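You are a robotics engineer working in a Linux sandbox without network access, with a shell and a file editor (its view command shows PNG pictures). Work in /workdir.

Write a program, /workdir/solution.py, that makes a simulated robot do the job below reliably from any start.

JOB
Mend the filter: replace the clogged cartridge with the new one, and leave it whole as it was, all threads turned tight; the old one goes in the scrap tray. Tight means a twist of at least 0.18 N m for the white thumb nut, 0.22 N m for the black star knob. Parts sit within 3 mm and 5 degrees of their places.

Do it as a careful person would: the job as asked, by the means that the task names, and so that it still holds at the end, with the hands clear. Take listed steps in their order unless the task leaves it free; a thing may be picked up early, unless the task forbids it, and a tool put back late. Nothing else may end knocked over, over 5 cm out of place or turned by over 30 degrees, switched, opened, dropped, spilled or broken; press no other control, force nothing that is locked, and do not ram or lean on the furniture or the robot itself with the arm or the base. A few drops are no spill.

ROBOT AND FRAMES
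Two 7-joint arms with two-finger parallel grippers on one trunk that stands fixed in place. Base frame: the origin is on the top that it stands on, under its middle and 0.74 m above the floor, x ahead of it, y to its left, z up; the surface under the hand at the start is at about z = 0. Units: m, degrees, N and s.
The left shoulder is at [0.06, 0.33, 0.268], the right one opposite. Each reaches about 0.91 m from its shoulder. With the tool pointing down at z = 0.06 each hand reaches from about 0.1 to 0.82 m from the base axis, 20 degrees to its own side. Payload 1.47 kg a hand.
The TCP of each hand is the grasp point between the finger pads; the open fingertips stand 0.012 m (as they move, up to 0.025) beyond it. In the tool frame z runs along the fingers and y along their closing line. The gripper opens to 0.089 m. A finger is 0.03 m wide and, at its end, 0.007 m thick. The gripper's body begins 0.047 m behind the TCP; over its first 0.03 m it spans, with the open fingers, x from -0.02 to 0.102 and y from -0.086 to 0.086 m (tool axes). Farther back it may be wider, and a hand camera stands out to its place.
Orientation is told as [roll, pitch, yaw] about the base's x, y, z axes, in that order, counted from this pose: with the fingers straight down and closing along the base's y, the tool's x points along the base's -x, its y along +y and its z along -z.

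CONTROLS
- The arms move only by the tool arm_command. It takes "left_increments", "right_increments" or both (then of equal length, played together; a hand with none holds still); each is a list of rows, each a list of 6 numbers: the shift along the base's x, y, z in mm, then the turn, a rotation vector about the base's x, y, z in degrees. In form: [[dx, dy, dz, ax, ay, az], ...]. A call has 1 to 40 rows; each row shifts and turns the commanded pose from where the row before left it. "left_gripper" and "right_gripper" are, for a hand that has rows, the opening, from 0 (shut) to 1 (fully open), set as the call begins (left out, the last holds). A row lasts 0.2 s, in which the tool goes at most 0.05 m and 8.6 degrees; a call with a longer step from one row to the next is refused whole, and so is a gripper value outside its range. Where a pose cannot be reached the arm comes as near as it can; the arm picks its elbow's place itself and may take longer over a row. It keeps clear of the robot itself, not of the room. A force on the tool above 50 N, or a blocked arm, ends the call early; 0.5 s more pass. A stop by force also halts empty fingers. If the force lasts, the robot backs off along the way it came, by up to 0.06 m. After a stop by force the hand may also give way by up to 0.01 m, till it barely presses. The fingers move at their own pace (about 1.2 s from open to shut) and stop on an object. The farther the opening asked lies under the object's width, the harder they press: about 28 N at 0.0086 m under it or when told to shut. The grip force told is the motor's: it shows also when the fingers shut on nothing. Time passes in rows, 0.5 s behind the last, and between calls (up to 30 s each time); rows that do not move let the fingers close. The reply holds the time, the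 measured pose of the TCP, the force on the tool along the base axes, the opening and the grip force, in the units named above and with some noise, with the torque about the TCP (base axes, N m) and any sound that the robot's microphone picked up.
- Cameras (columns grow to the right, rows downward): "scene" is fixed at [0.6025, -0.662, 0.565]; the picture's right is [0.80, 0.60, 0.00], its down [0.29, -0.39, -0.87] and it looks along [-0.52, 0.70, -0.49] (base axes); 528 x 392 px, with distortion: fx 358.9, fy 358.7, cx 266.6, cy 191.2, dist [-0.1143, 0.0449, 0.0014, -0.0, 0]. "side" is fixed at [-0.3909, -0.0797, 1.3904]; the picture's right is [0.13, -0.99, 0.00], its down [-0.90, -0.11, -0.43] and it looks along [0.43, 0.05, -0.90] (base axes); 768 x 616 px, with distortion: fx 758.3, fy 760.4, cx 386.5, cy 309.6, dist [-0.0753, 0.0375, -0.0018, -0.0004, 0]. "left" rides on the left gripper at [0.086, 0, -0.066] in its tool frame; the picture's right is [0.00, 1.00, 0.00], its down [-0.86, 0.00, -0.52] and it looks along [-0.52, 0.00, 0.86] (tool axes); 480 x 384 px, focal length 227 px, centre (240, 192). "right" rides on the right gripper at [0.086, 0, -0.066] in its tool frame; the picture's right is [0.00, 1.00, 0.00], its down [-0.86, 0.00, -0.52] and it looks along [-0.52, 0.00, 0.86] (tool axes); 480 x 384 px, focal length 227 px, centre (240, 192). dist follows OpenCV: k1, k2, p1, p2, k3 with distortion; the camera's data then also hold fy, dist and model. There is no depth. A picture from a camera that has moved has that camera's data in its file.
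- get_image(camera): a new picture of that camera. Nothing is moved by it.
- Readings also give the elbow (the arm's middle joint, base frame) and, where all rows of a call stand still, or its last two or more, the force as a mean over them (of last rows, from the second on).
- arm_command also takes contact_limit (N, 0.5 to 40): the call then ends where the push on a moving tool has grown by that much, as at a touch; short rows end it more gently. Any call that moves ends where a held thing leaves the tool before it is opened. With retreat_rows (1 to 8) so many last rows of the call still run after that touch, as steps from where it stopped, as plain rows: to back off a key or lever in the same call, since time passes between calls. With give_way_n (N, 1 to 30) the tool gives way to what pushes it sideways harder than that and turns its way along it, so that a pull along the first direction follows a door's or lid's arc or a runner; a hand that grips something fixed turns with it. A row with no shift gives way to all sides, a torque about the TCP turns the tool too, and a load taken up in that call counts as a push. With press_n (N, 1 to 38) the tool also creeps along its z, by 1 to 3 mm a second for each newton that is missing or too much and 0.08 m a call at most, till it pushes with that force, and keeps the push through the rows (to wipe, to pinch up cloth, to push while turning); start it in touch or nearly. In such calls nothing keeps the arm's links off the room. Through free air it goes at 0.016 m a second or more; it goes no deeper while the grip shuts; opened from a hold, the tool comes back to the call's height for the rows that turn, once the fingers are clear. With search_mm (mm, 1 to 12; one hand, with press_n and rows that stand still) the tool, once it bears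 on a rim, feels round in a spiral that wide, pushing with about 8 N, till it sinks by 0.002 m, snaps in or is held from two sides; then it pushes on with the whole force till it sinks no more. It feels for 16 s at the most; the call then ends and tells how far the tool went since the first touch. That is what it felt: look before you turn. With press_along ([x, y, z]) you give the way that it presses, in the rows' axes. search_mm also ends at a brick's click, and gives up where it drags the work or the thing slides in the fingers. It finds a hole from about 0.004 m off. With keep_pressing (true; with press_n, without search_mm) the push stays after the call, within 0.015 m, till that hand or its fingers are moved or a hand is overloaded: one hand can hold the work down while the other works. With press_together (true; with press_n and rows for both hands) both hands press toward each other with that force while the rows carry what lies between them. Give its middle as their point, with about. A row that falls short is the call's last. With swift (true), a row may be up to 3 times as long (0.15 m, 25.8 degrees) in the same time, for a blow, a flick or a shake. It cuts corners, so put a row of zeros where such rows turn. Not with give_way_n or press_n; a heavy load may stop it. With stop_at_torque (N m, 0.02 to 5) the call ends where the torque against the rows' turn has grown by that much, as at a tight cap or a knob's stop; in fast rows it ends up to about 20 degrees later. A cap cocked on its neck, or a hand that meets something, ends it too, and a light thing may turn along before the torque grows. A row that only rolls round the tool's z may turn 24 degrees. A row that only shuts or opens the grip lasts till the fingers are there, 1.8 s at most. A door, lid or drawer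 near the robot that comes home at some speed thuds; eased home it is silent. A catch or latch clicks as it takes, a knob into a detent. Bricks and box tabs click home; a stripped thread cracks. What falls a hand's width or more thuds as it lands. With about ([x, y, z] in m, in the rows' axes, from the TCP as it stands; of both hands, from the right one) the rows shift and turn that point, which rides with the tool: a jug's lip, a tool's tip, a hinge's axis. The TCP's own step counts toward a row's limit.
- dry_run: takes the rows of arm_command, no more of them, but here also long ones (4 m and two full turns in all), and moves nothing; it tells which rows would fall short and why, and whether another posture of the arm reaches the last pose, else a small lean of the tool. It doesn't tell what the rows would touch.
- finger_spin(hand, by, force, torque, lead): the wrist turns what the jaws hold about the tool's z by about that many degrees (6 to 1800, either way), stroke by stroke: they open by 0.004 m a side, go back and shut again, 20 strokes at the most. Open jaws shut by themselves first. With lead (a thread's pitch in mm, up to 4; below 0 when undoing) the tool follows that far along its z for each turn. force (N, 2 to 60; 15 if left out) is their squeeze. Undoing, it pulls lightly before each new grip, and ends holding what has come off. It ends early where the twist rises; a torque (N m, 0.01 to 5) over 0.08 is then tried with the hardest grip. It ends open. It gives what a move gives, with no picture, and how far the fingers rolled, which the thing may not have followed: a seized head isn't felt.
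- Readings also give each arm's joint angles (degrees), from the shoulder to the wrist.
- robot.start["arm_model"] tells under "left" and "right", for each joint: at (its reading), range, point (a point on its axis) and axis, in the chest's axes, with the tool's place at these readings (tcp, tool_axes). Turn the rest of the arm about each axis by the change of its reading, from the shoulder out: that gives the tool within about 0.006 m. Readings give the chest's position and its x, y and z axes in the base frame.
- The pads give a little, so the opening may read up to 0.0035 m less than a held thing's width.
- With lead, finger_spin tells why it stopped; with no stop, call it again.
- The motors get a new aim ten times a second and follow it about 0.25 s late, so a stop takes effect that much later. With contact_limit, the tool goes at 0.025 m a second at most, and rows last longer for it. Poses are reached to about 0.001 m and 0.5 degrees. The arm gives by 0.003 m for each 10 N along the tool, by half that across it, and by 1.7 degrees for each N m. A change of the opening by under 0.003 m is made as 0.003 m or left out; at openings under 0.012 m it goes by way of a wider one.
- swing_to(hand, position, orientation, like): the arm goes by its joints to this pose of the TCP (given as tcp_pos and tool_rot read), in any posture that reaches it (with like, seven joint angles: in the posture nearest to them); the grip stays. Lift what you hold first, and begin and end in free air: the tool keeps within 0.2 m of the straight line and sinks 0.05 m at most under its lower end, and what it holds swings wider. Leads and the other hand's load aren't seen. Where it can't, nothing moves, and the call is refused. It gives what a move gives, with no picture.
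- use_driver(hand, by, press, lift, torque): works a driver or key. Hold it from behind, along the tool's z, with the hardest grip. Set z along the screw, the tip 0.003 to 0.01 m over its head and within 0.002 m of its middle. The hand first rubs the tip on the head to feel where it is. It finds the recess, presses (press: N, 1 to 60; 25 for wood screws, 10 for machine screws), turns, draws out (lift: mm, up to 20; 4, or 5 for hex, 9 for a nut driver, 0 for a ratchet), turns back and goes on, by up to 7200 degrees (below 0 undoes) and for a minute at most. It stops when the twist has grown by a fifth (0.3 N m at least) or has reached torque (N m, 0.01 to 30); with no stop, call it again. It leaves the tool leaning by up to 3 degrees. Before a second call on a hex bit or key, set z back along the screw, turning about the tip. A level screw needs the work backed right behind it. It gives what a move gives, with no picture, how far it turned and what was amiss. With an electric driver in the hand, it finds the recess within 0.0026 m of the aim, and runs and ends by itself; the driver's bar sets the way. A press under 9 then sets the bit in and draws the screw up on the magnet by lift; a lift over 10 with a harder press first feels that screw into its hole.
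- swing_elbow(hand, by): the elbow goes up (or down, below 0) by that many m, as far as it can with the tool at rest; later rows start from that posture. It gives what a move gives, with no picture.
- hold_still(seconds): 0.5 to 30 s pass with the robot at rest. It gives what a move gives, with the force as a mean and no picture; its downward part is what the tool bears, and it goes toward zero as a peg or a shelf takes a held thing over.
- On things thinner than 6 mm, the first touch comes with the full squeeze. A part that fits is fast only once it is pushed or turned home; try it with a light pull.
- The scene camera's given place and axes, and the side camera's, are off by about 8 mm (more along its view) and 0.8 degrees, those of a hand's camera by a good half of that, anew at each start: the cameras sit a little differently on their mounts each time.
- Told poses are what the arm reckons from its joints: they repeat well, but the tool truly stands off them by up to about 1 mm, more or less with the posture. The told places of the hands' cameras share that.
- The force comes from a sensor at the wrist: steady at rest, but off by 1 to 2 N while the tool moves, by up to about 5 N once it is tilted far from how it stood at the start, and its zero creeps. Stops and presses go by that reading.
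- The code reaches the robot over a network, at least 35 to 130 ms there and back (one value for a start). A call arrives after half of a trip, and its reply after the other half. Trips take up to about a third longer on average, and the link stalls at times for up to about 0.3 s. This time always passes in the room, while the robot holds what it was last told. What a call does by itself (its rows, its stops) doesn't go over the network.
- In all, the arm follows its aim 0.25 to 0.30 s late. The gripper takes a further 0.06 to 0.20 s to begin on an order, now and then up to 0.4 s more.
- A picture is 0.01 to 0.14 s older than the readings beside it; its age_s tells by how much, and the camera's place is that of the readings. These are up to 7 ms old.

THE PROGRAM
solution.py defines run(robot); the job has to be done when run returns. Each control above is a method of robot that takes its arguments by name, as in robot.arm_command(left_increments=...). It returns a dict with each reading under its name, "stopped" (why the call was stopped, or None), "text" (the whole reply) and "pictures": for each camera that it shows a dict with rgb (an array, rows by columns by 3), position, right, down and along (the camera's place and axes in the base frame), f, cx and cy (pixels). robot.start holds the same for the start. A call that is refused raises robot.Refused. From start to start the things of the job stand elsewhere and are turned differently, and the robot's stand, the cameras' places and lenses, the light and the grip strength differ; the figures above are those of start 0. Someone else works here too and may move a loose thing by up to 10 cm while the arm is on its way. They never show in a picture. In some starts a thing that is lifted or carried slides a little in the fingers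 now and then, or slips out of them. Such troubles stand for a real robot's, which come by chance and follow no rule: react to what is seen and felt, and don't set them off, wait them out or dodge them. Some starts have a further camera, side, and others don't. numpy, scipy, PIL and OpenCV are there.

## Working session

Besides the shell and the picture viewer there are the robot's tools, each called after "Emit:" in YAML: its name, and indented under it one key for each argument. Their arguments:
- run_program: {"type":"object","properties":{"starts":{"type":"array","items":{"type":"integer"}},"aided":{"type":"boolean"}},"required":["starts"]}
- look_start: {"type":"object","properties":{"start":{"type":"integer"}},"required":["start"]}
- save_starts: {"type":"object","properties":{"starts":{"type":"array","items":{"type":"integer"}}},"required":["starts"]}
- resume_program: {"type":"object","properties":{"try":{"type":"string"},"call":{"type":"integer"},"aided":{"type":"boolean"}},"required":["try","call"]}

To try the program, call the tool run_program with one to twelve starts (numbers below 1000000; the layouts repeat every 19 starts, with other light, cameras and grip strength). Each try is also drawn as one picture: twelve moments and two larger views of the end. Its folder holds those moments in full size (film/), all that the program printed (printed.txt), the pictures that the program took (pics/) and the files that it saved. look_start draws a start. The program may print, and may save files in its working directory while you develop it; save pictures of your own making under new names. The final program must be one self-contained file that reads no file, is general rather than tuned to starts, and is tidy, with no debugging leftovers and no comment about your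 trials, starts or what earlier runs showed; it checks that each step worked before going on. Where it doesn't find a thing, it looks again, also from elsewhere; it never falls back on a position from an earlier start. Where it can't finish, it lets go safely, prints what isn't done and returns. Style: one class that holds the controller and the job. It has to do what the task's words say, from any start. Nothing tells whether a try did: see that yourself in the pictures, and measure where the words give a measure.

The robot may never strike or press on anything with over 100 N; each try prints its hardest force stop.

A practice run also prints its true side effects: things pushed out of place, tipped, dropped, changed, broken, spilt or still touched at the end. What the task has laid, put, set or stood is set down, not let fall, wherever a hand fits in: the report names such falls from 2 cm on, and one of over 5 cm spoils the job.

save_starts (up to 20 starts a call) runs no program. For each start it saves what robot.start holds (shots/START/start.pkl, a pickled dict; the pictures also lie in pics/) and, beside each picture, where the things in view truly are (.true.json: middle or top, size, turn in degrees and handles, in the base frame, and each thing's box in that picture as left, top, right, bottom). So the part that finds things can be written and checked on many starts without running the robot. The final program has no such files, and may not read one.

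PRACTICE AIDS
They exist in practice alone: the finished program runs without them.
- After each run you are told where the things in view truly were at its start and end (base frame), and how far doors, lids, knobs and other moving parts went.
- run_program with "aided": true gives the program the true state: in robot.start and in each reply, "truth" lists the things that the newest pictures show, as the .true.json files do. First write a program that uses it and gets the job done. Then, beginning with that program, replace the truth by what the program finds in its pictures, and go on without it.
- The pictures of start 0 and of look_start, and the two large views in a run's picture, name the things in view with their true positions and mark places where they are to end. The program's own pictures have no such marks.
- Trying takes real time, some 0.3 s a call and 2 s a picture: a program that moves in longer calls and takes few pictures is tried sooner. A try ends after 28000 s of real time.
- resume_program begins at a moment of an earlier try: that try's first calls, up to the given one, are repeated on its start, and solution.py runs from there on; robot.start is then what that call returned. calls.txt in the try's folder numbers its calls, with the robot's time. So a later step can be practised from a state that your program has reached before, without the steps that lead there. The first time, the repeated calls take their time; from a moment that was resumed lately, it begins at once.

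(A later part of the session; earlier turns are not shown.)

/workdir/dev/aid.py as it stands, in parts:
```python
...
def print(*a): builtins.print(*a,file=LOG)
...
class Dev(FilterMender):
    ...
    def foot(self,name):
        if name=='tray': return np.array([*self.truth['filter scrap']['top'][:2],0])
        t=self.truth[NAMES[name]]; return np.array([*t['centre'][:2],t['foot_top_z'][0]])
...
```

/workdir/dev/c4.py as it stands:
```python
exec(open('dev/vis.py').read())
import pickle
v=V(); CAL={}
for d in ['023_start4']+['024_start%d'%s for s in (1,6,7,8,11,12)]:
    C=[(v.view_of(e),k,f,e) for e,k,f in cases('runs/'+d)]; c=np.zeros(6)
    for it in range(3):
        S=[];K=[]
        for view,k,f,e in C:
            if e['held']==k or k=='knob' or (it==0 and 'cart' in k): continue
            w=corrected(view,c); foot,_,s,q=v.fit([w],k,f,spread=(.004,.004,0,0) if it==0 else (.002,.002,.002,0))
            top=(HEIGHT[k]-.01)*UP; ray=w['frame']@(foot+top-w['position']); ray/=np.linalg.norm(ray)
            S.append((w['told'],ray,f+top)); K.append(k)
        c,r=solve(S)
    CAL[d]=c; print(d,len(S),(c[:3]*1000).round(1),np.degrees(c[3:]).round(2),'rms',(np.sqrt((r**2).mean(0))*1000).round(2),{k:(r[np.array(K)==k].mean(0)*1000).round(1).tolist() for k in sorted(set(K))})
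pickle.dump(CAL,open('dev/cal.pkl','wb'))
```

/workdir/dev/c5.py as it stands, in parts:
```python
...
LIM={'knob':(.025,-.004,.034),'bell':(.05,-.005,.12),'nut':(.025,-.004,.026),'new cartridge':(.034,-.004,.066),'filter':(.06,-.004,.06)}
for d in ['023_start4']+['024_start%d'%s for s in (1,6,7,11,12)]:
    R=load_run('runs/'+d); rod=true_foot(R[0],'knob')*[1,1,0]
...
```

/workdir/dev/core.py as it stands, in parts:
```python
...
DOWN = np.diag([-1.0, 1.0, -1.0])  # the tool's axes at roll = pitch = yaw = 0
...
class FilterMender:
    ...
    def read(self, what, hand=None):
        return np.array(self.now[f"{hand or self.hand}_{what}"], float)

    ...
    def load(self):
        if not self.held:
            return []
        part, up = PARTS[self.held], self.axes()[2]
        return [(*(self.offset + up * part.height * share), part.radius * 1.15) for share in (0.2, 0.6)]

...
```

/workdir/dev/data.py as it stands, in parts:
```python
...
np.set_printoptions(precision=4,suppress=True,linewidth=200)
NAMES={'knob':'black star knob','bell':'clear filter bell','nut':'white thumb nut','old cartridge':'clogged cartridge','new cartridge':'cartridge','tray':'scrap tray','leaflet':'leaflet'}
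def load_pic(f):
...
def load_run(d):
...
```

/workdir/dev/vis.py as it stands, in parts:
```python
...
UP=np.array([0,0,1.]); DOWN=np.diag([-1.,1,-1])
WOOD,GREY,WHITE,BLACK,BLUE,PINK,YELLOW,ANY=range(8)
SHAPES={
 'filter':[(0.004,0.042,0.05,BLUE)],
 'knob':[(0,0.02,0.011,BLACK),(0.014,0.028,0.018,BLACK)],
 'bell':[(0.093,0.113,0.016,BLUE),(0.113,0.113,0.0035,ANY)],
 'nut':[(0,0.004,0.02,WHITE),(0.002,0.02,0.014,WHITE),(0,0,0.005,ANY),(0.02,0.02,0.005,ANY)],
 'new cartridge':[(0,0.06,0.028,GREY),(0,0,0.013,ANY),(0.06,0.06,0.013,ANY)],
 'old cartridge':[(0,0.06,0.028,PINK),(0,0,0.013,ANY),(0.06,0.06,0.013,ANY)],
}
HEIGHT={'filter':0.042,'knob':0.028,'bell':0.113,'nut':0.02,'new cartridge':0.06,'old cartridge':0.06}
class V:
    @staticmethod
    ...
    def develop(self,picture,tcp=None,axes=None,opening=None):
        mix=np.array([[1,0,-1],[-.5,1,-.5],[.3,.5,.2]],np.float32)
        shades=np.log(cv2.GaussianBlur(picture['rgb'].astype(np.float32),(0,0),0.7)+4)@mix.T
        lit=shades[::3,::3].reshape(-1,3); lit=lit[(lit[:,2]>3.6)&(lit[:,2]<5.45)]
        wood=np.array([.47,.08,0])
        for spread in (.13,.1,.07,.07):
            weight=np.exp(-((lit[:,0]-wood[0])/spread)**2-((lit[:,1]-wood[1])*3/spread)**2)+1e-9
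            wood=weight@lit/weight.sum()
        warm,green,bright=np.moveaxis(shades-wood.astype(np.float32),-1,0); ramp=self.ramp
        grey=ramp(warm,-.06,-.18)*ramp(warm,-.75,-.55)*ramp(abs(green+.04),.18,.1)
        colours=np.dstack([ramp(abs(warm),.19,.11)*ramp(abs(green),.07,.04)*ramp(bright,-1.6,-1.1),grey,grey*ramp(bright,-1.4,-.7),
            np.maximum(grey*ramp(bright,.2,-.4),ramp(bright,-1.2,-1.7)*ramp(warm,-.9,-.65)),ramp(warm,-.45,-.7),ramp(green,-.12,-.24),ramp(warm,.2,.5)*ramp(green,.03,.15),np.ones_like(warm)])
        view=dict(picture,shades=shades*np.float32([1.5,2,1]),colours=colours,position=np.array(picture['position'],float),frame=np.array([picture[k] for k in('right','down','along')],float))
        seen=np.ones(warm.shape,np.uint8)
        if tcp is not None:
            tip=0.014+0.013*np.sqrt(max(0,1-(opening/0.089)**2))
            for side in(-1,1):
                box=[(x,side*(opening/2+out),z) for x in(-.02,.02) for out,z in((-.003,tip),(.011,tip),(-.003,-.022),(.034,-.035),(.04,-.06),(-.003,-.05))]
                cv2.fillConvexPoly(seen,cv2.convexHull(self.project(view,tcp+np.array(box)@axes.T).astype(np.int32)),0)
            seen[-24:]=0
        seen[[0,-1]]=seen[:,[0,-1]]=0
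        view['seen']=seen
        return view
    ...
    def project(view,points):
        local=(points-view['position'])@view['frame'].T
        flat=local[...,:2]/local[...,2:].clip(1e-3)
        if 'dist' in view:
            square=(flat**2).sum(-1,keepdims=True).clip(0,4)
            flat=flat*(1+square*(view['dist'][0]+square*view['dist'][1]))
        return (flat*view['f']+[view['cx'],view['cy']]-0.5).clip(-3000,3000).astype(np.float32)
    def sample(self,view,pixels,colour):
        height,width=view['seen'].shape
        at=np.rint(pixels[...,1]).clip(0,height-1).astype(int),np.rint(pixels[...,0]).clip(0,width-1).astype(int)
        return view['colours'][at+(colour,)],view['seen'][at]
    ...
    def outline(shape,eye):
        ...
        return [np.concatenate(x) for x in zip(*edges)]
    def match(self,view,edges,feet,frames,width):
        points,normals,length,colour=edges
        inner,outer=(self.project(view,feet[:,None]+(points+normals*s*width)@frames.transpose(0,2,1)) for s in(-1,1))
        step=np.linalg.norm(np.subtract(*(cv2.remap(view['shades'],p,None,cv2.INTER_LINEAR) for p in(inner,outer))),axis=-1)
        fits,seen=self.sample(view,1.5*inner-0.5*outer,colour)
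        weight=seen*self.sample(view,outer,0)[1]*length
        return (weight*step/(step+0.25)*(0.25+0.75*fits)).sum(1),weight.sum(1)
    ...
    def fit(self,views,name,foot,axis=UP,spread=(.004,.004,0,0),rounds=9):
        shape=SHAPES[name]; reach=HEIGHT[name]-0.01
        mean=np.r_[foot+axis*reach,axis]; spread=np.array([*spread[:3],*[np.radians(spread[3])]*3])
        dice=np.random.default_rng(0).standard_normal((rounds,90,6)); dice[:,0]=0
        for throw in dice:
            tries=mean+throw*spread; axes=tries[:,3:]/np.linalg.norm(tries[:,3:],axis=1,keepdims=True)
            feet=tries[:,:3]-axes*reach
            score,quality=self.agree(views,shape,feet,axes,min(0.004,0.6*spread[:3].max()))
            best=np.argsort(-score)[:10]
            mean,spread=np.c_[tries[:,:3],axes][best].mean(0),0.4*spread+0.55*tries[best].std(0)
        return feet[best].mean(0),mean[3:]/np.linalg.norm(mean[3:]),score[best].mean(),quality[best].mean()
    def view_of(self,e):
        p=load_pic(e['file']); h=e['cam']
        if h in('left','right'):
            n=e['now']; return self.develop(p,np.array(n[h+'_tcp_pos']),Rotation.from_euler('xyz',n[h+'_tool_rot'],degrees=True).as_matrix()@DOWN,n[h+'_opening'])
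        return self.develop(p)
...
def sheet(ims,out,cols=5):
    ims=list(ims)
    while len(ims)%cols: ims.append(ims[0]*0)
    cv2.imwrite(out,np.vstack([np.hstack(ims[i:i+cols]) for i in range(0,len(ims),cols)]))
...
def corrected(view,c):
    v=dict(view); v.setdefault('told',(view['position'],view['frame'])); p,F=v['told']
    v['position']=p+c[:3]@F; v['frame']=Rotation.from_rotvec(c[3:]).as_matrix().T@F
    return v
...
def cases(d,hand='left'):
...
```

View /workdir/v/a.png

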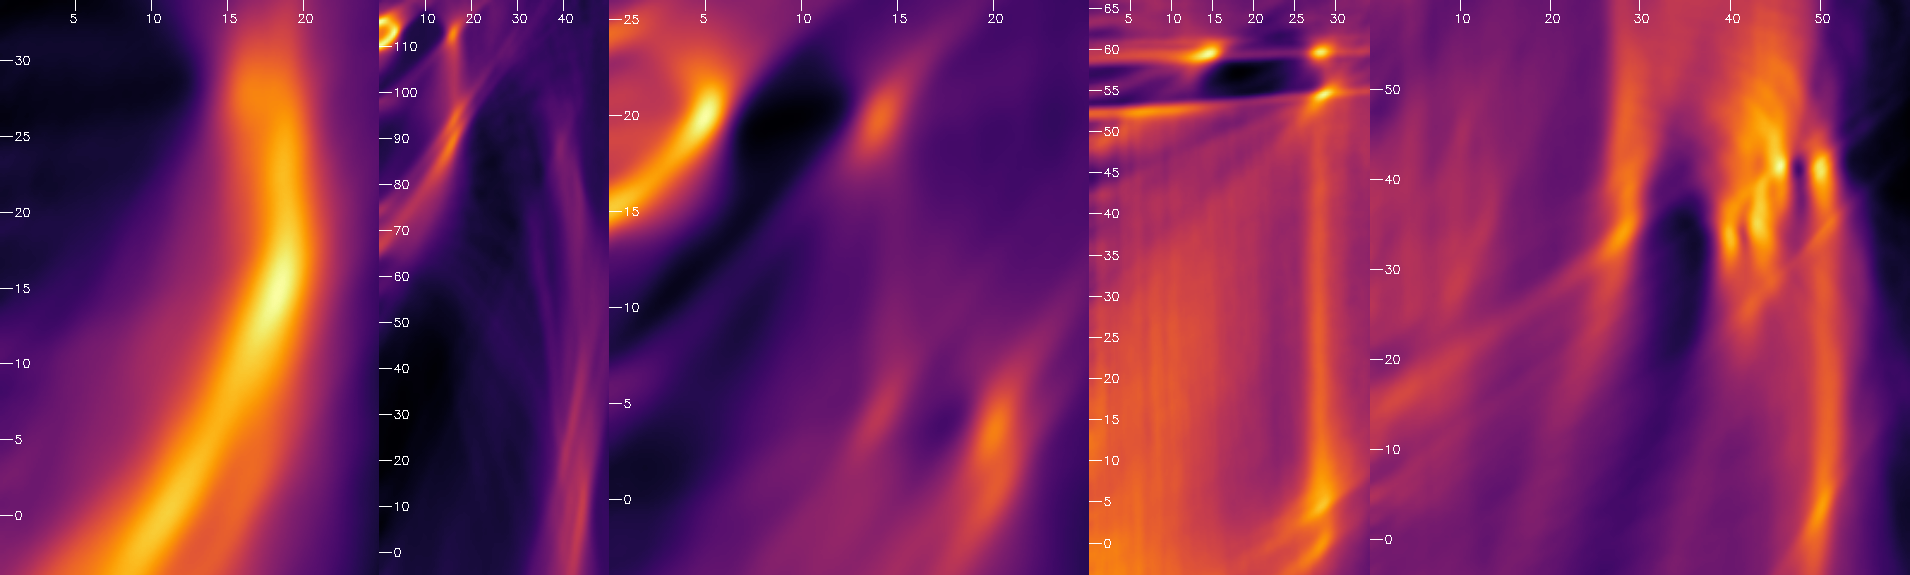

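```bash
cd /workdir && python3 - <<'E'
s=open('dev/vis.py').read()
a=s.index('SHAPES={'); b=s.index('HEIGHT=')
s=s[:a]+'''SHAPES={
 'filter':[(0.004,0.0415,0.05,BLUE),(0.0415,0.0415,0.045,BLUE)],
 'knob':[(0,0.02,0.011,BLACK),(0.015,0.027,0.0177,BLACK)],
 'bell':[(0.093,0.113,0.016,BLUE),(0.113,0.113,0.003,ANY)],
 'nut':[(0,0.004,0.02,WHITE),(0.002,0.02,0.014,WHITE),(0,0,0.005,ANY),(0.02,0.02,0.005,ANY)],
 'new cartridge':[(0,0.005,0.028,WHITE),(0.003,0.057,0.027,GREY),(0.055,0.06,0.028,WHITE),(0,0,0.0142,ANY),(0.06,0.06,0.0142,ANY)],
 'old cartridge':[(0,0.005,0.028,PINK),(0.003,0.057,0.027,ANY),(0.055,0.06,0.028,PINK),(0,0,0.0142,ANY),(0.06,0.06,0.0142,ANY)],
}
FLOOR={'knob':0.0015}
'''+s[b:]
s=s.replace("min(0.004,0.6*spread[:3].max()))","np.clip(0.6*spread[:3].max(),FLOOR.get(name,0),0.004))")
open('dev/vis.py','w').write(s)
E
python3 dev/c4.py | cut -c1-90
cat > dev/c6.py <<'E'
exec(open('dev/vis.py').read())
import pickle
from collections import defaultdict
v=V(); CAL=pickle.load(open('dev/cal.pkl','rb')); E=defaultdict(list); rng=np.random.default_rng(1)
for d,c in CAL.items():
    for e,k,f in cases('runs/'+d):
        w=corrected(v.view_of(e),c); held=e['held']==k and e['now']['left_opening']<0.06 and e['now']['left_grasp_force']>5
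        R=Rotation.from_euler('xyz',e['now']['left_tool_rot'],degrees=True).as_matrix()@DOWN; x=R[:,0]*[1,1,0]; x/=np.linalg.norm(x); B=np.array([x,np.cross(x,UP),UP])
        for mode,sp in ((('h3',(.003,.003,.003,0)),('h5',(.003,.003,.003,4))) if held else (('xy',(.004,.004,0,0)),)):
            foot,ax,s,q=v.fit([w],k,f+rng.normal(0,.003,3)*np.sign(sp[:3]),spread=sp,rounds=12)
            E[k,mode].append(np.r_[B@(foot-f)*1000,np.degrees(B@ax)[:2],q])
for k in sorted(E):
    a=np.array(E[k]); print(k,len(a),'mean',a.mean(0).round(1),'sd',a.std(0).round(1),'max',abs(a[:,:5]).max(0).round(1),'q',np.percentile(a[:,5],[0,50]).round(2))
E
python3 dev/c6.py
```

```text
023_start4 31 [ 1.2 -3.8 -0.4] [ 0.1  -0.41  0.14] rms [0.27 0.28 0.05] {'bell': [-0.1, 0.
024_start1 30 [-1.7  6.2  0.8] [0.15 0.22 0.29] rms [0.29 0.28 0.07] {'bell': [-0.2, -0.0,
024_start6 30 [4.4 2.5 1.1] [-0.23 -0.1  -0.12] rms [0.33 0.43 0.08] {'bell': [0.3, 0.1, -
024_start7 30 [ 4.1 -1.8 -1. ] [0.02 0.21 0.09] rms [0.37 0.41 0.09] {'bell': [0.2, -0.2, 
024_start8 30 [0.8 0.7 1.8] [-0.44 -1.36  0.1 ] rms [1.35 0.45 0.13] {'bell': [0.3, -0.2, 
024_start11 30 [-6.6 -1.   6.9] [-0.08  0.17 -0.07] rms [0.49 0.29 0.08] {'bell': [-0.3, 0
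024_start12 21 [-2.3 -0.9 -9.8] [ 0.19 -0.23 -0.41] rms [0.42 0.24 0.07] {'bell': [0.2, -0
('bell', 'h3') 51 mean [-2.5 -0.2 -2.2  0.   0.   0.6] sd [1.8 0.7 1.6 0.  0.  0.1] max [5.3 1.8 4.7 0.  0. ] q [0.49 0.64]
('bell', 'h5') 51 mean [-0.2 -0.2 -1.7 -1.  -0.   0.6] sd [4.1 4.5 1.7 1.5 2.3 0.1] max [10.5 11.5  4.2  4.8  6.6] q [0.5  0.64]
('bell', 'xy') 66 mean [ 0.  -0.   0.   0.   0.   0.6] sd [0.6 0.6 0.  0.  0.  0.1] max [1.6 2.3 0.  0.  0. ] q [0.41 0.6 ]
('knob', 'h3') 51 mean [-1.9 -0.1 -1.8  0.   0.   0.7] sd [2.2 1.6 1.6 0.  0.  0.1] max [5.9 3.7 4.6 0.  0. ] q [0.5  0.67]
('knob', 'h5') 51 mean [-1.8 -0.2 -1.7  1.5  0.6  0.7] sd [2.3 1.4 1.7 4.4 5.4 0.1] max [ 6.9  3.3  6.4 11.6 12.2] q [0.51 0.68]
('knob', 'xy') 77 mean [0.8 0.2 0.  0.  0.  0.7] sd [0.9 0.8 0.  0.  0.  0. ] max [3.2 2.3 0.  0.  0. ] q [0.56 0.7 ]
('new cartridge', 'h3') 32 mean [-1.2  0.1 -0.2  0.   0.   0.5] sd [2.5 0.7 1.1 0.  0.  0.1] max [10.9  2.   6.2  0.   0. ] q [0.33 0.49]
('new cartridge', 'h5') 32 mean [-1.1 -0.  -0.2 -0.6  0.3  0.5] sd [1.8 0.7 1.1 1.4 0.7 0.1] max [7.6 2.2 4.5 3.1 2. ] q [0.27 0.5 ]
('new cartridge', 'xy') 35 mean [-0.3 -0.  -0.   0.   0.   0.5] sd [0.7 0.4 0.  0.  0.  0.1] max [2.  1.3 0.  0.  0. ] q [0.4  0.51]
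('nut', 'h3') 51 mean [-1.5  0.  -1.1  0.   0.   0.5] sd [1.4 0.6 1.4 0.  0.  0. ] max [4.5 2.2 4.1 0.  0. ] q [0.44 0.54]
('nut', 'h5') 51 mean [-0.8  0.2 -1.2 -0.9 -0.1  0.5] sd [2.9 1.3 1.5 1.7 2.6 0. ] max [12.7  4.2  6.5  3.6  7.8] q [0.37 0.54]
('nut', 'xy') 66 mean [1.  0.2 0.  0.  0.  0.5] sd [3.3 2.2 0.  0.  0.  0.1] max [19.8  9.7  0.   0.   0. ] q [0.29 0.56]
('old cartridge', 'h3') 28 mean [-1.8 -0.3 -0.5  0.   0.   0.7] sd [1.  1.8 1.  0.  0.  0.1] max [5.1 9.6 5.4 0.  0. ] q [0.49 0.71]
('old cartridge', 'h5') 28 mean [-1.4  0.1 -0.6 -0.9 -0.1  0.7] sd [0.6 0.5 0.9 1.9 0.7 0. ] max [2.7 1.6 2.4 5.8 2. ] q [0.69 0.73]
('old cartridge', 'xy') 35 mean [-1.3 -0.  -0.   0.   0.   0.7] sd [2.  0.4 0.  0.  0.  0. ] max [7.7 1.4 0.  0.  0. ] q [0.59 0.68]
```

```bash
cd /workdir && python3 - <<'E'
s=open('dev/vis.py').read()
s=s.replace("""        shades=np.log(cv2.GaussianBlur(picture['rgb'].astype(np.float32),(0,0),0.7)+4)@mix.T
""","""        rgb=cv2.GaussianBlur(picture['rgb'].astype(np.float32),(0,0),0.7)+4
        shades=np.log(rgb)@mix.T
""")
s=s.replace("shades=shades*np.float32([1.5,2,1])","shades=rgb@mix.T*np.float32([1.5,2,1])/(cv2.GaussianBlur(rgb[...,1:2],(0,0),12)[...,None]+10)")
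a=s.index("    def match("); b=s.index("    def view_of")
s=s[:a]+'''    def match(self,view,edges,feet,frames,width,pixel):
        points,normals,length,colour=edges
        within,inner,outer=(self.project(view,feet[:,None]+(points+normals*s)@frames.transpose(0,2,1)) for s in(-width-OPT['inset']*pixel,-width,width))
        step=np.linalg.norm(np.subtract(*(cv2.remap(view['shades'],p,None,cv2.INTER_LINEAR) for p in(inner,outer))),axis=-1)
        fits,seen=self.sample(view,within,colour)
        weight=(seen*self.sample(view,outer,0)[1])[0]*length
        return (step/(step+OPT['sat'])*(0.25+0.75*fits))@weight,weight.sum()
    def agree(self,views,shape,feet,axes,blur):
        hit=total=0
        for view in views:
            sight=view['position']-feet
            high=(sight*axes).sum(1,keepdims=True); out=sight-high*axes; away=np.linalg.norm(out,axis=1,keepdims=True); out=out/away
            edges=self.outline(shape,np.array([away[0,0],0,high[0,0]]))
            pixel=np.linalg.norm(sight[0]-axes[0]*shape[-1][1])/view['f']
            a,b=self.match(view,edges,feet,np.stack([out,np.cross(axes,out),axes],-1),max(blur,pixel),pixel)
            hit,total=hit+a/pixel,total+b/pixel
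        return hit-0.15*total,hit/(total+1e-9)
    def fit(self,views,name,foot,axis=UP,spread=(.004,.004,0,0),rounds=9):
        shape=SHAPES[name]; reach=HEIGHT[name]-0.01
        mean=np.r_[foot+axis*reach,axis]; scatter=np.diag(np.array([*spread[:3],*[np.radians(spread[3])]*3])**2)
        dice=np.random.default_rng(0)
        for turn in range(rounds):
            tries=dice.multivariate_normal(mean,scatter,120); tries[0]=mean
            axes=tries[:,3:]/np.linalg.norm(tries[:,3:],axis=1,keepdims=True)
            feet=tries[:,:3]-axes*reach
            score,quality=self.agree(views,shape,feet,axes,np.clip(0.6*max(spread[:3])*OPT['dec']**turn,FLOOR.get(name,0),0.004))
            best=np.argsort(-score)[:12]; step=tries[best]-mean
            mean,scatter=np.c_[tries[:,:3],axes][best].mean(0),0.25*scatter+0.75*step.T@step/12
        return feet[best].mean(0),mean[3:]/np.linalg.norm(mean[3:]),score[best].mean(),quality[best].mean()
'''+s[b:]
s=s.replace("FLOOR={","OPT=dict(inset=3,sat=.3,dec=.75)\nFLOOR={")
open('dev/vis.py','w').write(s)
s=open('dev/c6.py').read()
s=s.replace("v=V();","import sys; OPT.update(eval(sys.argv[1]) if sys.argv[1:] else {}); v=V();")
s=s.replace("for d,c in CAL.items():","for d,c in CAL.items():\n    if d=='024_start8': continue")
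s=s.replace("            E[k,mode]","            foot=foot+(ax-UP)*(HEIGHT[k]-.01)\n            if abs(foot-f)[:2].max()>.004: print(e['file'],k,mode,(foot-f),round(q,2))\n            E[k,mode]")
open('dev/c6.py','w').write(s)
E
export OMP_NUM_THREADS=1; (python3 dev/c6.py > /tmp/a.txt &  python3 dev/c6.py "dict(sat=.6)" > /tmp/b.txt; wait); cat /tmp/a.txt; grep -v png /tmp/b.txt
```

```text
runs/023_start4/pics/105_left.png bell h5 [ 0.0015 -0.0052  0.0031] 0.49
runs/023_start4/pics/108_left.png bell h3 [ 0.0042 -0.0035  0.0031] 0.42
runs/023_start4/pics/108_left.png bell h5 [ 0.0048 -0.0041  0.0039] 0.48
runs/023_start4/pics/230_left.png nut xy [ 0.0084 -0.0065  0.    ] 0.25
runs/023_start4/pics/232_left.png nut xy [ 0.0059 -0.0081  0.    ] 0.34
runs/023_start4/pics/256_left.png bell h5 [ 0.0049 -0.0039  0.0038] 0.54
runs/023_start4/pics/259_left.png bell h3 [ 0.002  -0.0042  0.0034] 0.42
runs/023_start4/pics/259_left.png bell h5 [ 0.0022 -0.0049  0.004 ] 0.5
runs/023_start4/pics/262_left.png bell h5 [ 0.0025 -0.0052  0.0045] 0.5
runs/024_start1/pics/074_left.png knob h3 [-0.0028  0.0047  0.0025] 0.51
runs/024_start1/pics/098_left.png bell h5 [ 0.0015 -0.0053  0.0046] 0.49
runs/024_start1/pics/100_left.png bell h5 [ 0.0017 -0.0042  0.0046] 0.57
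runs/024_start1/pics/236_left.png nut xy [ 0.0044 -0.0093  0.    ] 0.27
runs/024_start1/pics/238_left.png nut xy [ 0.0098 -0.0001  0.    ] 0.33
runs/024_start1/pics/259_left.png bell h3 [ 0.0017 -0.0042  0.0042] 0.55
runs/024_start1/pics/259_left.png bell h5 [ 0.002  -0.0052  0.0052] 0.58
runs/024_start1/pics/263_left.png bell h3 [ 0.0018 -0.0045  0.0042] 0.57
runs/024_start6/pics/098_left.png bell h3 [ 0.0016 -0.0041  0.0035] 0.53
runs/024_start6/pics/098_left.png bell h5 [ 0.0019 -0.0047  0.0041] 0.57
runs/024_start6/pics/220_left.png nut h5 [ 0.0008 -0.0145 -0.0034] 0.34
runs/024_start6/pics/229_left.png nut xy [0.0093 0.0002 0.    ] 0.31
runs/024_start6/pics/254_left.png bell h3 [ 0.002  -0.0042  0.0033] 0.53
runs/024_start6/pics/254_left.png bell h5 [ 0.0023 -0.0051  0.0041] 0.57
runs/024_start6/pics/258_left.png bell h5 [ 0.0028 -0.0046  0.004 ] 0.5
runs/024_start6/pics/276_left.png knob h5 [ 0.0087 -0.0014  0.0073] 0.58
runs/024_start7/pics/099_left.png bell h5 [ 0.003  -0.0049  0.0041] 0.49
runs/024_start7/pics/101_left.png bell h5 [ 0.002  -0.0046  0.0028] 0.55
runs/024_start7/pics/218_left.png nut h3 [-0.0026  0.0051 -0.0046] 0.41
runs/024_start7/pics/239_left.png nut xy [ 0.01   -0.0042  0.    ] 0.28
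runs/024_start7/pics/253_left.png bell h5 [ 0.0045 -0.0011  0.0031] 0.51
runs/024_start7/pics/255_left.png bell h5 [ 0.0043 -0.0006  0.0028] 0.49
runs/024_start7/pics/258_left.png bell h5 [ 0.003  -0.0041  0.0038] 0.52
runs/024_start7/pics/262_left.png bell h5 [ 0.0025 -0.0047  0.0051] 0.53
runs/024_start7/pics/266_left.png bell h5 [ 0.0031 -0.0047  0.0039] 0.5
runs/024_start11/pics/073_left.png knob h3 [-0.0069  0.01    0.0081] 0.56
runs/024_start11/pics/081_left.png knob h3 [-0.0016  0.0043 -0.0039] 0.53
runs/024_start11/pics/099_left.png bell h3 [ 0.0008 -0.0058  0.0041] 0.5
runs/024_start11/pics/102_left.png bell h3 [ 0.0015 -0.0059  0.0038] 0.54
runs/024_start11/pics/102_left.png bell h5 [ 0.0018 -0.007   0.0048] 0.56
runs/024_start11/pics/105_left.png bell h3 [-0.0027 -0.0046  0.0031] 0.52
runs/024_start11/pics/105_left.png bell h5 [-0.0029 -0.0052  0.0035] 0.57
runs/024_start11/pics/213_left.png nut h5 [-0.0041 -0.0047 -0.0046] 0.43
runs/024_start11/pics/233_left.png nut xy [0.0087 0.0023 0.    ] 0.32
runs/024_start11/pics/250_left.png bell h3 [ 0.0027 -0.0044  0.0033] 0.52
runs/024_start11/pics/250_left.png bell h5 [ 0.0036 -0.0057  0.0046] 0.56
runs/024_start11/pics/252_left.png bell h5 [ 0.0029 -0.0047  0.0033] 0.55
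runs/024_start11/pics/255_left.png bell h3 [ 0.0007 -0.0065  0.0043] 0.53
runs/024_start11/pics/255_left.png bell h5 [ 0.001  -0.0072  0.0051] 0.56
runs/024_start11/pics/259_left.png bell h3 [ 0.0011 -0.0073  0.0043] 0.53
runs/024_start11/pics/259_left.png bell h5 [ 0.0013 -0.0079  0.0051] 0.57
runs/024_start11/pics/263_left.png bell h3 [-0.0013  0.0041 -0.0034] 0.52
runs/024_start11/pics/284_left.png knob h3 [ 0.0006 -0.0068  0.0052] 0.59
runs/024_start11/pics/288_left.png knob h3 [ 0.0009 -0.0064  0.0041] 0.58
runs/024_start12/pics/043_left.png knob xy [0.0001 0.0041 0.    ] 0.54
runs/024_start12/pics/071_left.png knob h3 [-0.0018  0.0041  0.002 ] 0.51
runs/024_start12/pics/099_left.png bell h3 [-0.0008  0.0044 -0.004 ] 0.52
runs/024_start12/pics/099_left.png bell h5 [ 0.0014 -0.005   0.0041] 0.51
runs/024_start12/pics/102_left.png bell h5 [ 0.0015 -0.0058  0.0043] 0.57
runs/024_start12/pics/187_left.png new cartridge h5 [0.0029 0.004  0.0048] 0.22
('bell', 'h3') 43 mean [ 2.  -0.1  1.3  0.   0.   0.5] sd [3.5 0.7 2.8 0.  0.  0. ] max [7.3 1.6 4.3 0.  0. ] q [0.39 0.51]
('bell', 'h5') 43 mean [ 3.4 -0.   2.5 -2.8 -0.3  0.5] sd [3.5 0.6 2.6 2.2 2.4 0. ] max [7.9 1.5 5.2 6.1 5.5] q [0.4  0.53]
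('bell', 'xy') 56 mean [ 0.1  0.  -0.   0.   0.   0.5] sd [0.5 0.4 0.  0.  0.  0.1] max [1.2 1.  0.  0.  0. ] q [0.37 0.51]
('knob', 'h3') 43 mean [ 0.7 -0.1  0.1  0.   0.   0.5] sd [3.1 0.9 2.2 0.  0.  0. ] max [12.1  2.3  8.1  0.   0. ] q [0.44 0.56]
('knob', 'h5') 43 mean [ 0.8 -0.1 -0.5  5.6  0.9  0.6] sd [2.  0.9 1.9 6.7 5.1 0.1] max [ 8.3  3.1  7.3 26.4 15.4] q [0.48 0.61]
('knob', 'xy') 65 mean [0.7 0.1 0.  0.  0.  0.6] sd [0.8 0.7 0.  0.  0.  0. ] max [2.8 3.8 0.  0.  0. ] q [0.48 0.55]
('new cartridge', 'h3') 27 mean [-0.2 -0.   0.3  0.   0.   0.4] sd [0.7 0.4 1.2 0.  0.  0.1] max [2.1 1.3 6.5 0.  0. ] q [0.25 0.43]
('new cartridge', 'h5') 27 mean [-0.   0.1  0.5 -0.2  0.1  0.4] sd [1.5 0.5 1.5 1.5 0.5 0.1] max [4.9 1.4 5.6 2.7 1.3] q [0.22 0.43]
('new cartridge', 'xy') 30 mean [-0.1  0.  -0.   0.   0.   0.5] sd [0.6 0.2 0.  0.  0.  0.1] max [2.  0.3 0.  0.  0. ] q [0.35 0.45]
('nut', 'h3') 43 mean [-1.2  0.  -0.8  0.   0.   0.5] sd [1.2 0.4 1.  0.  0.  0. ] max [5.7 1.  4.6 0.  0. ] q [0.41 0.48]
('nut', 'h5') 43 mean [-0.7  0.2 -0.8 -0.8 -0.2  0.5] sd [2.6 0.8 1.1 1.1 1.9 0. ] max [13.8  4.3  4.6  2.7  6.8] q [0.34 0.48]
('nut', 'xy') 56 mean [ 1.1 -0.1  0.   0.   0.   0.4] sd [3.  1.7 0.  0.  0.  0.1] max [10.3  5.8  0.   0.   0. ] q [0.25 0.47]
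('old cartridge', 'h3') 24 mean [-0.7 -0.1 -0.1  0.   0.   0.6] sd [0.8 0.3 0.3 0.  0.  0. ] max [2.3 0.7 0.6 0.  0. ] q [0.57 0.61]
('old cartridge', 'h5') 24 mean [-0.9 -0.1 -0.2 -0.2  0.   0.6] sd [1.3 0.4 0.8 1.4 0.5 0. ] max [3.7 0.9 1.6 2.  1.2] q [0.57 0.64]
('old cartridge', 'xy') 30 mean [-0.3 -0.1 -0.   0.   0.   0.6] sd [0.8 0.4 0.  0.  0.  0. ] max [2.9 0.8 0.  0.  0. ] q [0.52 0.62]
('bell', 'h3') 43 mean [ 1.8 -0.1  1.1  0.   0.   0.4] sd [3.5 0.7 2.7 0.  0.  0. ] max [7.2 1.6 4.2 0.  0. ] q [0.27 0.37]
('bell', 'h5') 43 mean [ 3.4 -0.1  2.5 -2.7  0.1  0.4] sd [3.7 0.7 2.9 2.3 2.5 0. ] max [7.9 1.6 5.5 6.3 5.7] q [0.28 0.38]
('bell', 'xy') 56 mean [ 0.2  0.  -0.   0.   0.   0.4] sd [0.5 0.4 0.  0.  0.  0. ] max [1.4 0.9 0.  0.  0. ] q [0.26 0.36]
('knob', 'h3') 43 mean [ 0.4 -0.1 -0.1  0.   0.   0.4] sd [3.1 0.8 2.2 0.  0.  0. ] max [12.  2.  8.  0.  0.] q [0.33 0.44]
('knob', 'h5') 43 mean [ 0.6 -0.2 -0.8  5.9  0.1  0.5] sd [1.5 0.9 1.3 5.8 4.7 0.1] max [ 4.3  2.4  3.7 18.6 14.6] q [0.36 0.48]
('knob', 'xy') 65 mean [0.7 0.1 0.  0.  0.  0.4] sd [0.8 0.7 0.  0.  0.  0. ] max [3. 4. 0. 0. 0.] q [0.35 0.41]
('new cartridge', 'h3') 27 mean [-0.3 -0.   0.3  0.   0.   0.3] sd [0.6 0.4 1.  0.  0.  0. ] max [1.4 0.7 4.9 0.  0. ] q [0.18 0.29]
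('new cartridge', 'h5') 27 mean [-0.3  0.1  0.2 -0.1  0.1  0.3] sd [1.2 0.6 1.2 1.4 0.5 0. ] max [2.5 1.5 4.7 2.2 1.7] q [0.18 0.29]
('new cartridge', 'xy') 30 mean [-0.1  0.  -0.   0.   0.   0.3] sd [0.5 0.2 0.  0.  0.  0.1] max [2.  0.3 0.  0.  0. ] q [0.23 0.31]
('nut', 'h3') 43 mean [-1.3  0.  -0.8  0.   0.   0.3] sd [1.2 0.4 1.  0.  0.  0. ] max [5.7 1.  4.7 0.  0. ] q [0.28 0.33]
('nut', 'h5') 43 mean [-0.8  0.2 -0.9 -0.8 -0.1  0.3] sd [2.6 0.8 1.2 1.1 1.9 0. ] max [13.7  4.5  4.6  2.6  6.8] q [0.23 0.33]
('nut', 'xy') 56 mean [ 1.2 -0.3  0.   0.   0.   0.3] sd [3.  2.  0.  0.  0.  0.1] max [10.2  7.5  0.   0.   0. ] q [0.15 0.32]
('old cartridge', 'h3') 24 mean [-0.7 -0.1 -0.   0.   0.   0.5] sd [0.7 0.3 0.3 0.  0.  0. ] max [2.1 0.7 0.6 0.  0. ] q [0.42 0.46]
('old cartridge', 'h5') 24 mean [-0.8 -0.2 -0.1 -0.  -0.   0.5] sd [1.2 0.4 0.8 1.4 0.4 0. ] max [3.3 0.8 1.5 2.3 0.8] q [0.43 0.48]
('old cartridge', 'xy') 30 mean [-0.2 -0.1 -0.   0.   0.   0.5] sd [0.7 0.4 0.  0.  0.  0. ] max [1.8 0.8 0.  0.  0. ] q [0.39 0.47]
```

```bash
cd /workdir && python3 - <<'E'
s=open('dev/vis.py').read()
s=s.replace("    def view_of(",'''    def share(self,views,points,colour):
        """How well the pictures show a colour at each group of points."""
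        hit,total=0,0.3*points.shape[-2]
        for view in views:
            fits,seen=self.sample(view,self.project(view,points),colour)
            hit,total=hit+(fits*seen).sum(-1),total+seen.sum(-1)
        return hit/total
    @staticmethod
    def ring(radius,count=8):
        angle=np.arange(count)*2*np.pi/count
        return radius*np.c_[np.cos(angle),np.sin(angle),0*angle]
    def spots(self,views,name,grid):
        score=1
        for radius,z,colour in MARKS[name]:
            score=score*(0.05+self.share(views,grid[:,None]+self.ring(radius)+z*UP,colour))
        score=score**(1/len(MARKS[name])); out=[]
        for _ in range(3):
            i=score.argmax(); near=np.linalg.norm(grid-grid[i],axis=1)<0.05
            w=(score*near-0.85*score[i]).clip(0); out.append((w@grid/w.sum(),score[i])); score=score*~near
        return out
    def leaflet_score(self,views,poses,margin):
        w,d,h=0.42,0.193,0.265; slope=np.array([0,d,h]); up=slope/np.linalg.norm(slope); X=np.array([1.,0,0]); t=np.linspace(.08,.92,7)[:,None]
        c=np.array([-w/2,-d/2,0])
        pts=np.concatenate([c+t*w*X,c+slope+t*w*X,c+t*slope,c+w*X+t*slope]); out=np.repeat([-up,up,-X,X],7,0)
        F=Rotation.from_euler('z',poses[:,2:],degrees=True).as_matrix().transpose(0,2,1); o=(poses*[1,1,0])[:,None]
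        hit,total=0,7
        for view in views:
            (a,sa),(b,sb)=(self.sample(view,self.project(view,o+(pts+out*k*margin)@F),WHITE) for k in(-1,1))
            hit=hit+(sa*sb*a*(1-0.8*b)).reshape(-1,4,7).sum(-1); total=total+(sa*sb).reshape(-1,4,7).sum(-1)
        return (hit/total+0.05).prod(1)**.25
    def find_leaflet(self,views):
        poses=np.mgrid[-.4:.75:.04,-.6:.61:.04,-180:180:10].reshape(3,-1).T
        for margin in (.035,.022,.014,.01):
            score=self.leaflet_score(views,poses,margin); top=poses[np.argsort(-score)[:40]]
            poses=(top[:,None]+np.mgrid[-1:2,-1:2,-1:2].reshape(3,-1).T*[.45,.45,100]*margin).reshape(-1,3); poses=np.unique(poses.round(4),axis=0)
        return top[:10].mean(0),score.max()
    def view_of(''')
s=s.replace("FLOOR={","MARKS={'filter':[(.047,.03,BLUE),(.011,.135,BLUE),(.011,.168,BLACK)],'tray':[(.025,.01,YELLOW),(.055,.015,YELLOW)],'new cartridge':[(.021,.058,WHITE),(.018,.025,GREY),(.06,.03,WOOD)]}\nFLOOR={")
open('dev/vis.py','w').write(s)
E
cat > dev/c7.py <<'E'
exec(open('dev/vis.py').read())
import time
v=V()
grid=np.mgrid[-.15:.6:.006,-.5:.5:.006,0:1].reshape(3,-1).T
def test(tag,views,T):
    o=[tag,len(views)]; t0=time.time()
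    for n,tn in(('filter','clear filter bell'),('tray','filter scrap'),('new cartridge','cartridge')):
        t=T[tn]; t=np.array(t.get('centre') or t['top'])[:2]
        S=v.spots(views,n,grid); o.append(n[:3]+' '+' '.join('%d/%.2f'%(np.linalg.norm(p[:2]-t)*1000,s) for p,s in S[:2]))
    t1=time.time(); p,s=v.find_leaflet(views); t=T.get('leaflet')
    o.append('leaf %s %.2f'%(((p-[*t['centre'][:2],t['yaw']])*[1e3,1e3,1]).round() if t else p,s)); print(*o,round(t1-t0,1),round(time.time()-t1,1),sep=' | ')
for d in ['023_start4']+['024_start%d'%s for s in (0,1,3,5,6,7,8,11,12,9,10,13)]:
    R=load_run('runs/'+d); T={}
    R=[e for e in R[:12] if e['cam'] in('scene','side') and e['now']['time']<5 or e['now'][e['cam'].replace('scene','left').replace('side','left')+'_tcp_pos'][2]>.35]
    for e in R[::-1]: T.update(e['T'])
    R=[e for i,e in enumerate(R) if e['cam']!='side' and (e['now']['time']<5 or i in(4,5,8,9))]
    test(d,[v.view_of(e) for e in R],T)
E
python3 dev/c7.py
```

```text
023_start4 | 7 | fil 5/0.52 223/0.34 | tra 4/0.99 48/0.80 | new 5/0.95 292/0.81 | leaf [ -0.2085  -0.0504 125.66  ] 0.44 | 1.5 | 2.5
024_start0 | 7 | fil 6/0.53 265/0.33 | tra 7/1.00 50/0.84 | new 4/0.92 391/0.87 | leaf [-27.  10. -10.] 0.32 | 1.1 | 2.4
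024_start1 | 7 | fil 1/0.39 258/0.35 | tra 5/0.98 41/0.75 | new 5/0.92 502/0.86 | leaf [  6.   6. 203.] 0.32 | 0.9 | 2.4
024_start3 | 7 | fil 10/0.43 259/0.31 | tra 9/0.99 33/0.80 | new 11/0.88 613/0.85 | leaf [-11.  -6.  -5.] 0.35 | 1.6 | 3.5
024_start5 | 7 | fil 1/0.51 272/0.33 | tra 9/0.97 31/0.81 | new 2/0.98 577/0.84 | leaf [ 1. -2. -0.] 0.43 | 1.4 | 3.6
024_start6 | 7 | fil 8/0.51 272/0.33 | tra 6/0.87 41/0.76 | new 8/0.95 208/0.86 | leaf [-19.   5.  -5.] 0.39 | 1.8 | 3.6
024_start7 | 7 | fil 4/0.56 260/0.36 | tra 5/1.00 42/0.76 | new 1/0.95 129/0.83 | leaf [-2. -4. -2.] 0.34 | 0.8 | 2.1
024_start8 | 7 | fil 0/0.55 265/0.33 | tra 5/1.00 48/0.84 | new 1/0.97 461/0.85 | leaf [ 1. -1.  0.] 0.32 | 0.9 | 2.6
024_start11 | 7 | fil 4/0.57 252/0.35 | tra 10/1.00 57/0.77 | new 2/0.90 486/0.87 | leaf [-3.  2. -3.] 0.38 | 1.1 | 2.4
024_start12 | 7 | fil 1/0.46 277/0.39 | tra 5/1.00 48/0.78 | new 0/0.95 527/0.89 | leaf [-9. -5. -3.] 0.40 | 1.1 | 2.5
024_start9 | 5 | fil 5/0.80 466/0.46 | tra 7/0.92 57/0.80 | new 8/0.91 329/0.79 | leaf [-13.   0.  -0.] 0.52 | 0.8 | 2.2
024_start10 | 4 | fil 16/0.66 43/0.41 | tra 56/0.74 50/0.60 | new 7/0.89 199/0.79 | leaf [ 7. -0. -0.] 0.58 | 0.6 | 1.8
024_start13 | 5 | fil 1/0.76 84/0.43 | tra 35/0.74 58/0.67 | new 2/0.94 281/0.79 | leaf [-14.  -9.   5.] 0.43 | 0.7 | 2.9
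```

```bash
cd /workdir && cat > dev/c8.py <<'E'
exec(open('dev/vis.py').read())
v=V(); ims=[]
PAL=np.array([[60,110,150],[110,110,110],[145,145,145],[-110,0,-110],[255,80,0],[200,0,255],[0,230,255],[0,0,0]],np.float32)
def show(w):
    m=np.clip(w['colours']@PAL,0,255).astype(np.uint8); m[w['seen']==0]=0
    return [cv2.resize(x,(470,376)) for x in (w['rgb'][...,::-1],m)]
for d,i in (('024_start1',0),('024_start1',5),('024_start8',5),('024_start3',8),('023_start4',5),('023_start4',0),('024_start10',2),('024_start12',9)):
    ims+=show(v.view_of(load_run('runs/'+d)[i]))
sheet(ims,'v/a.png',4)
E
python3 dev/c8.py
```

```text
(no output)
```

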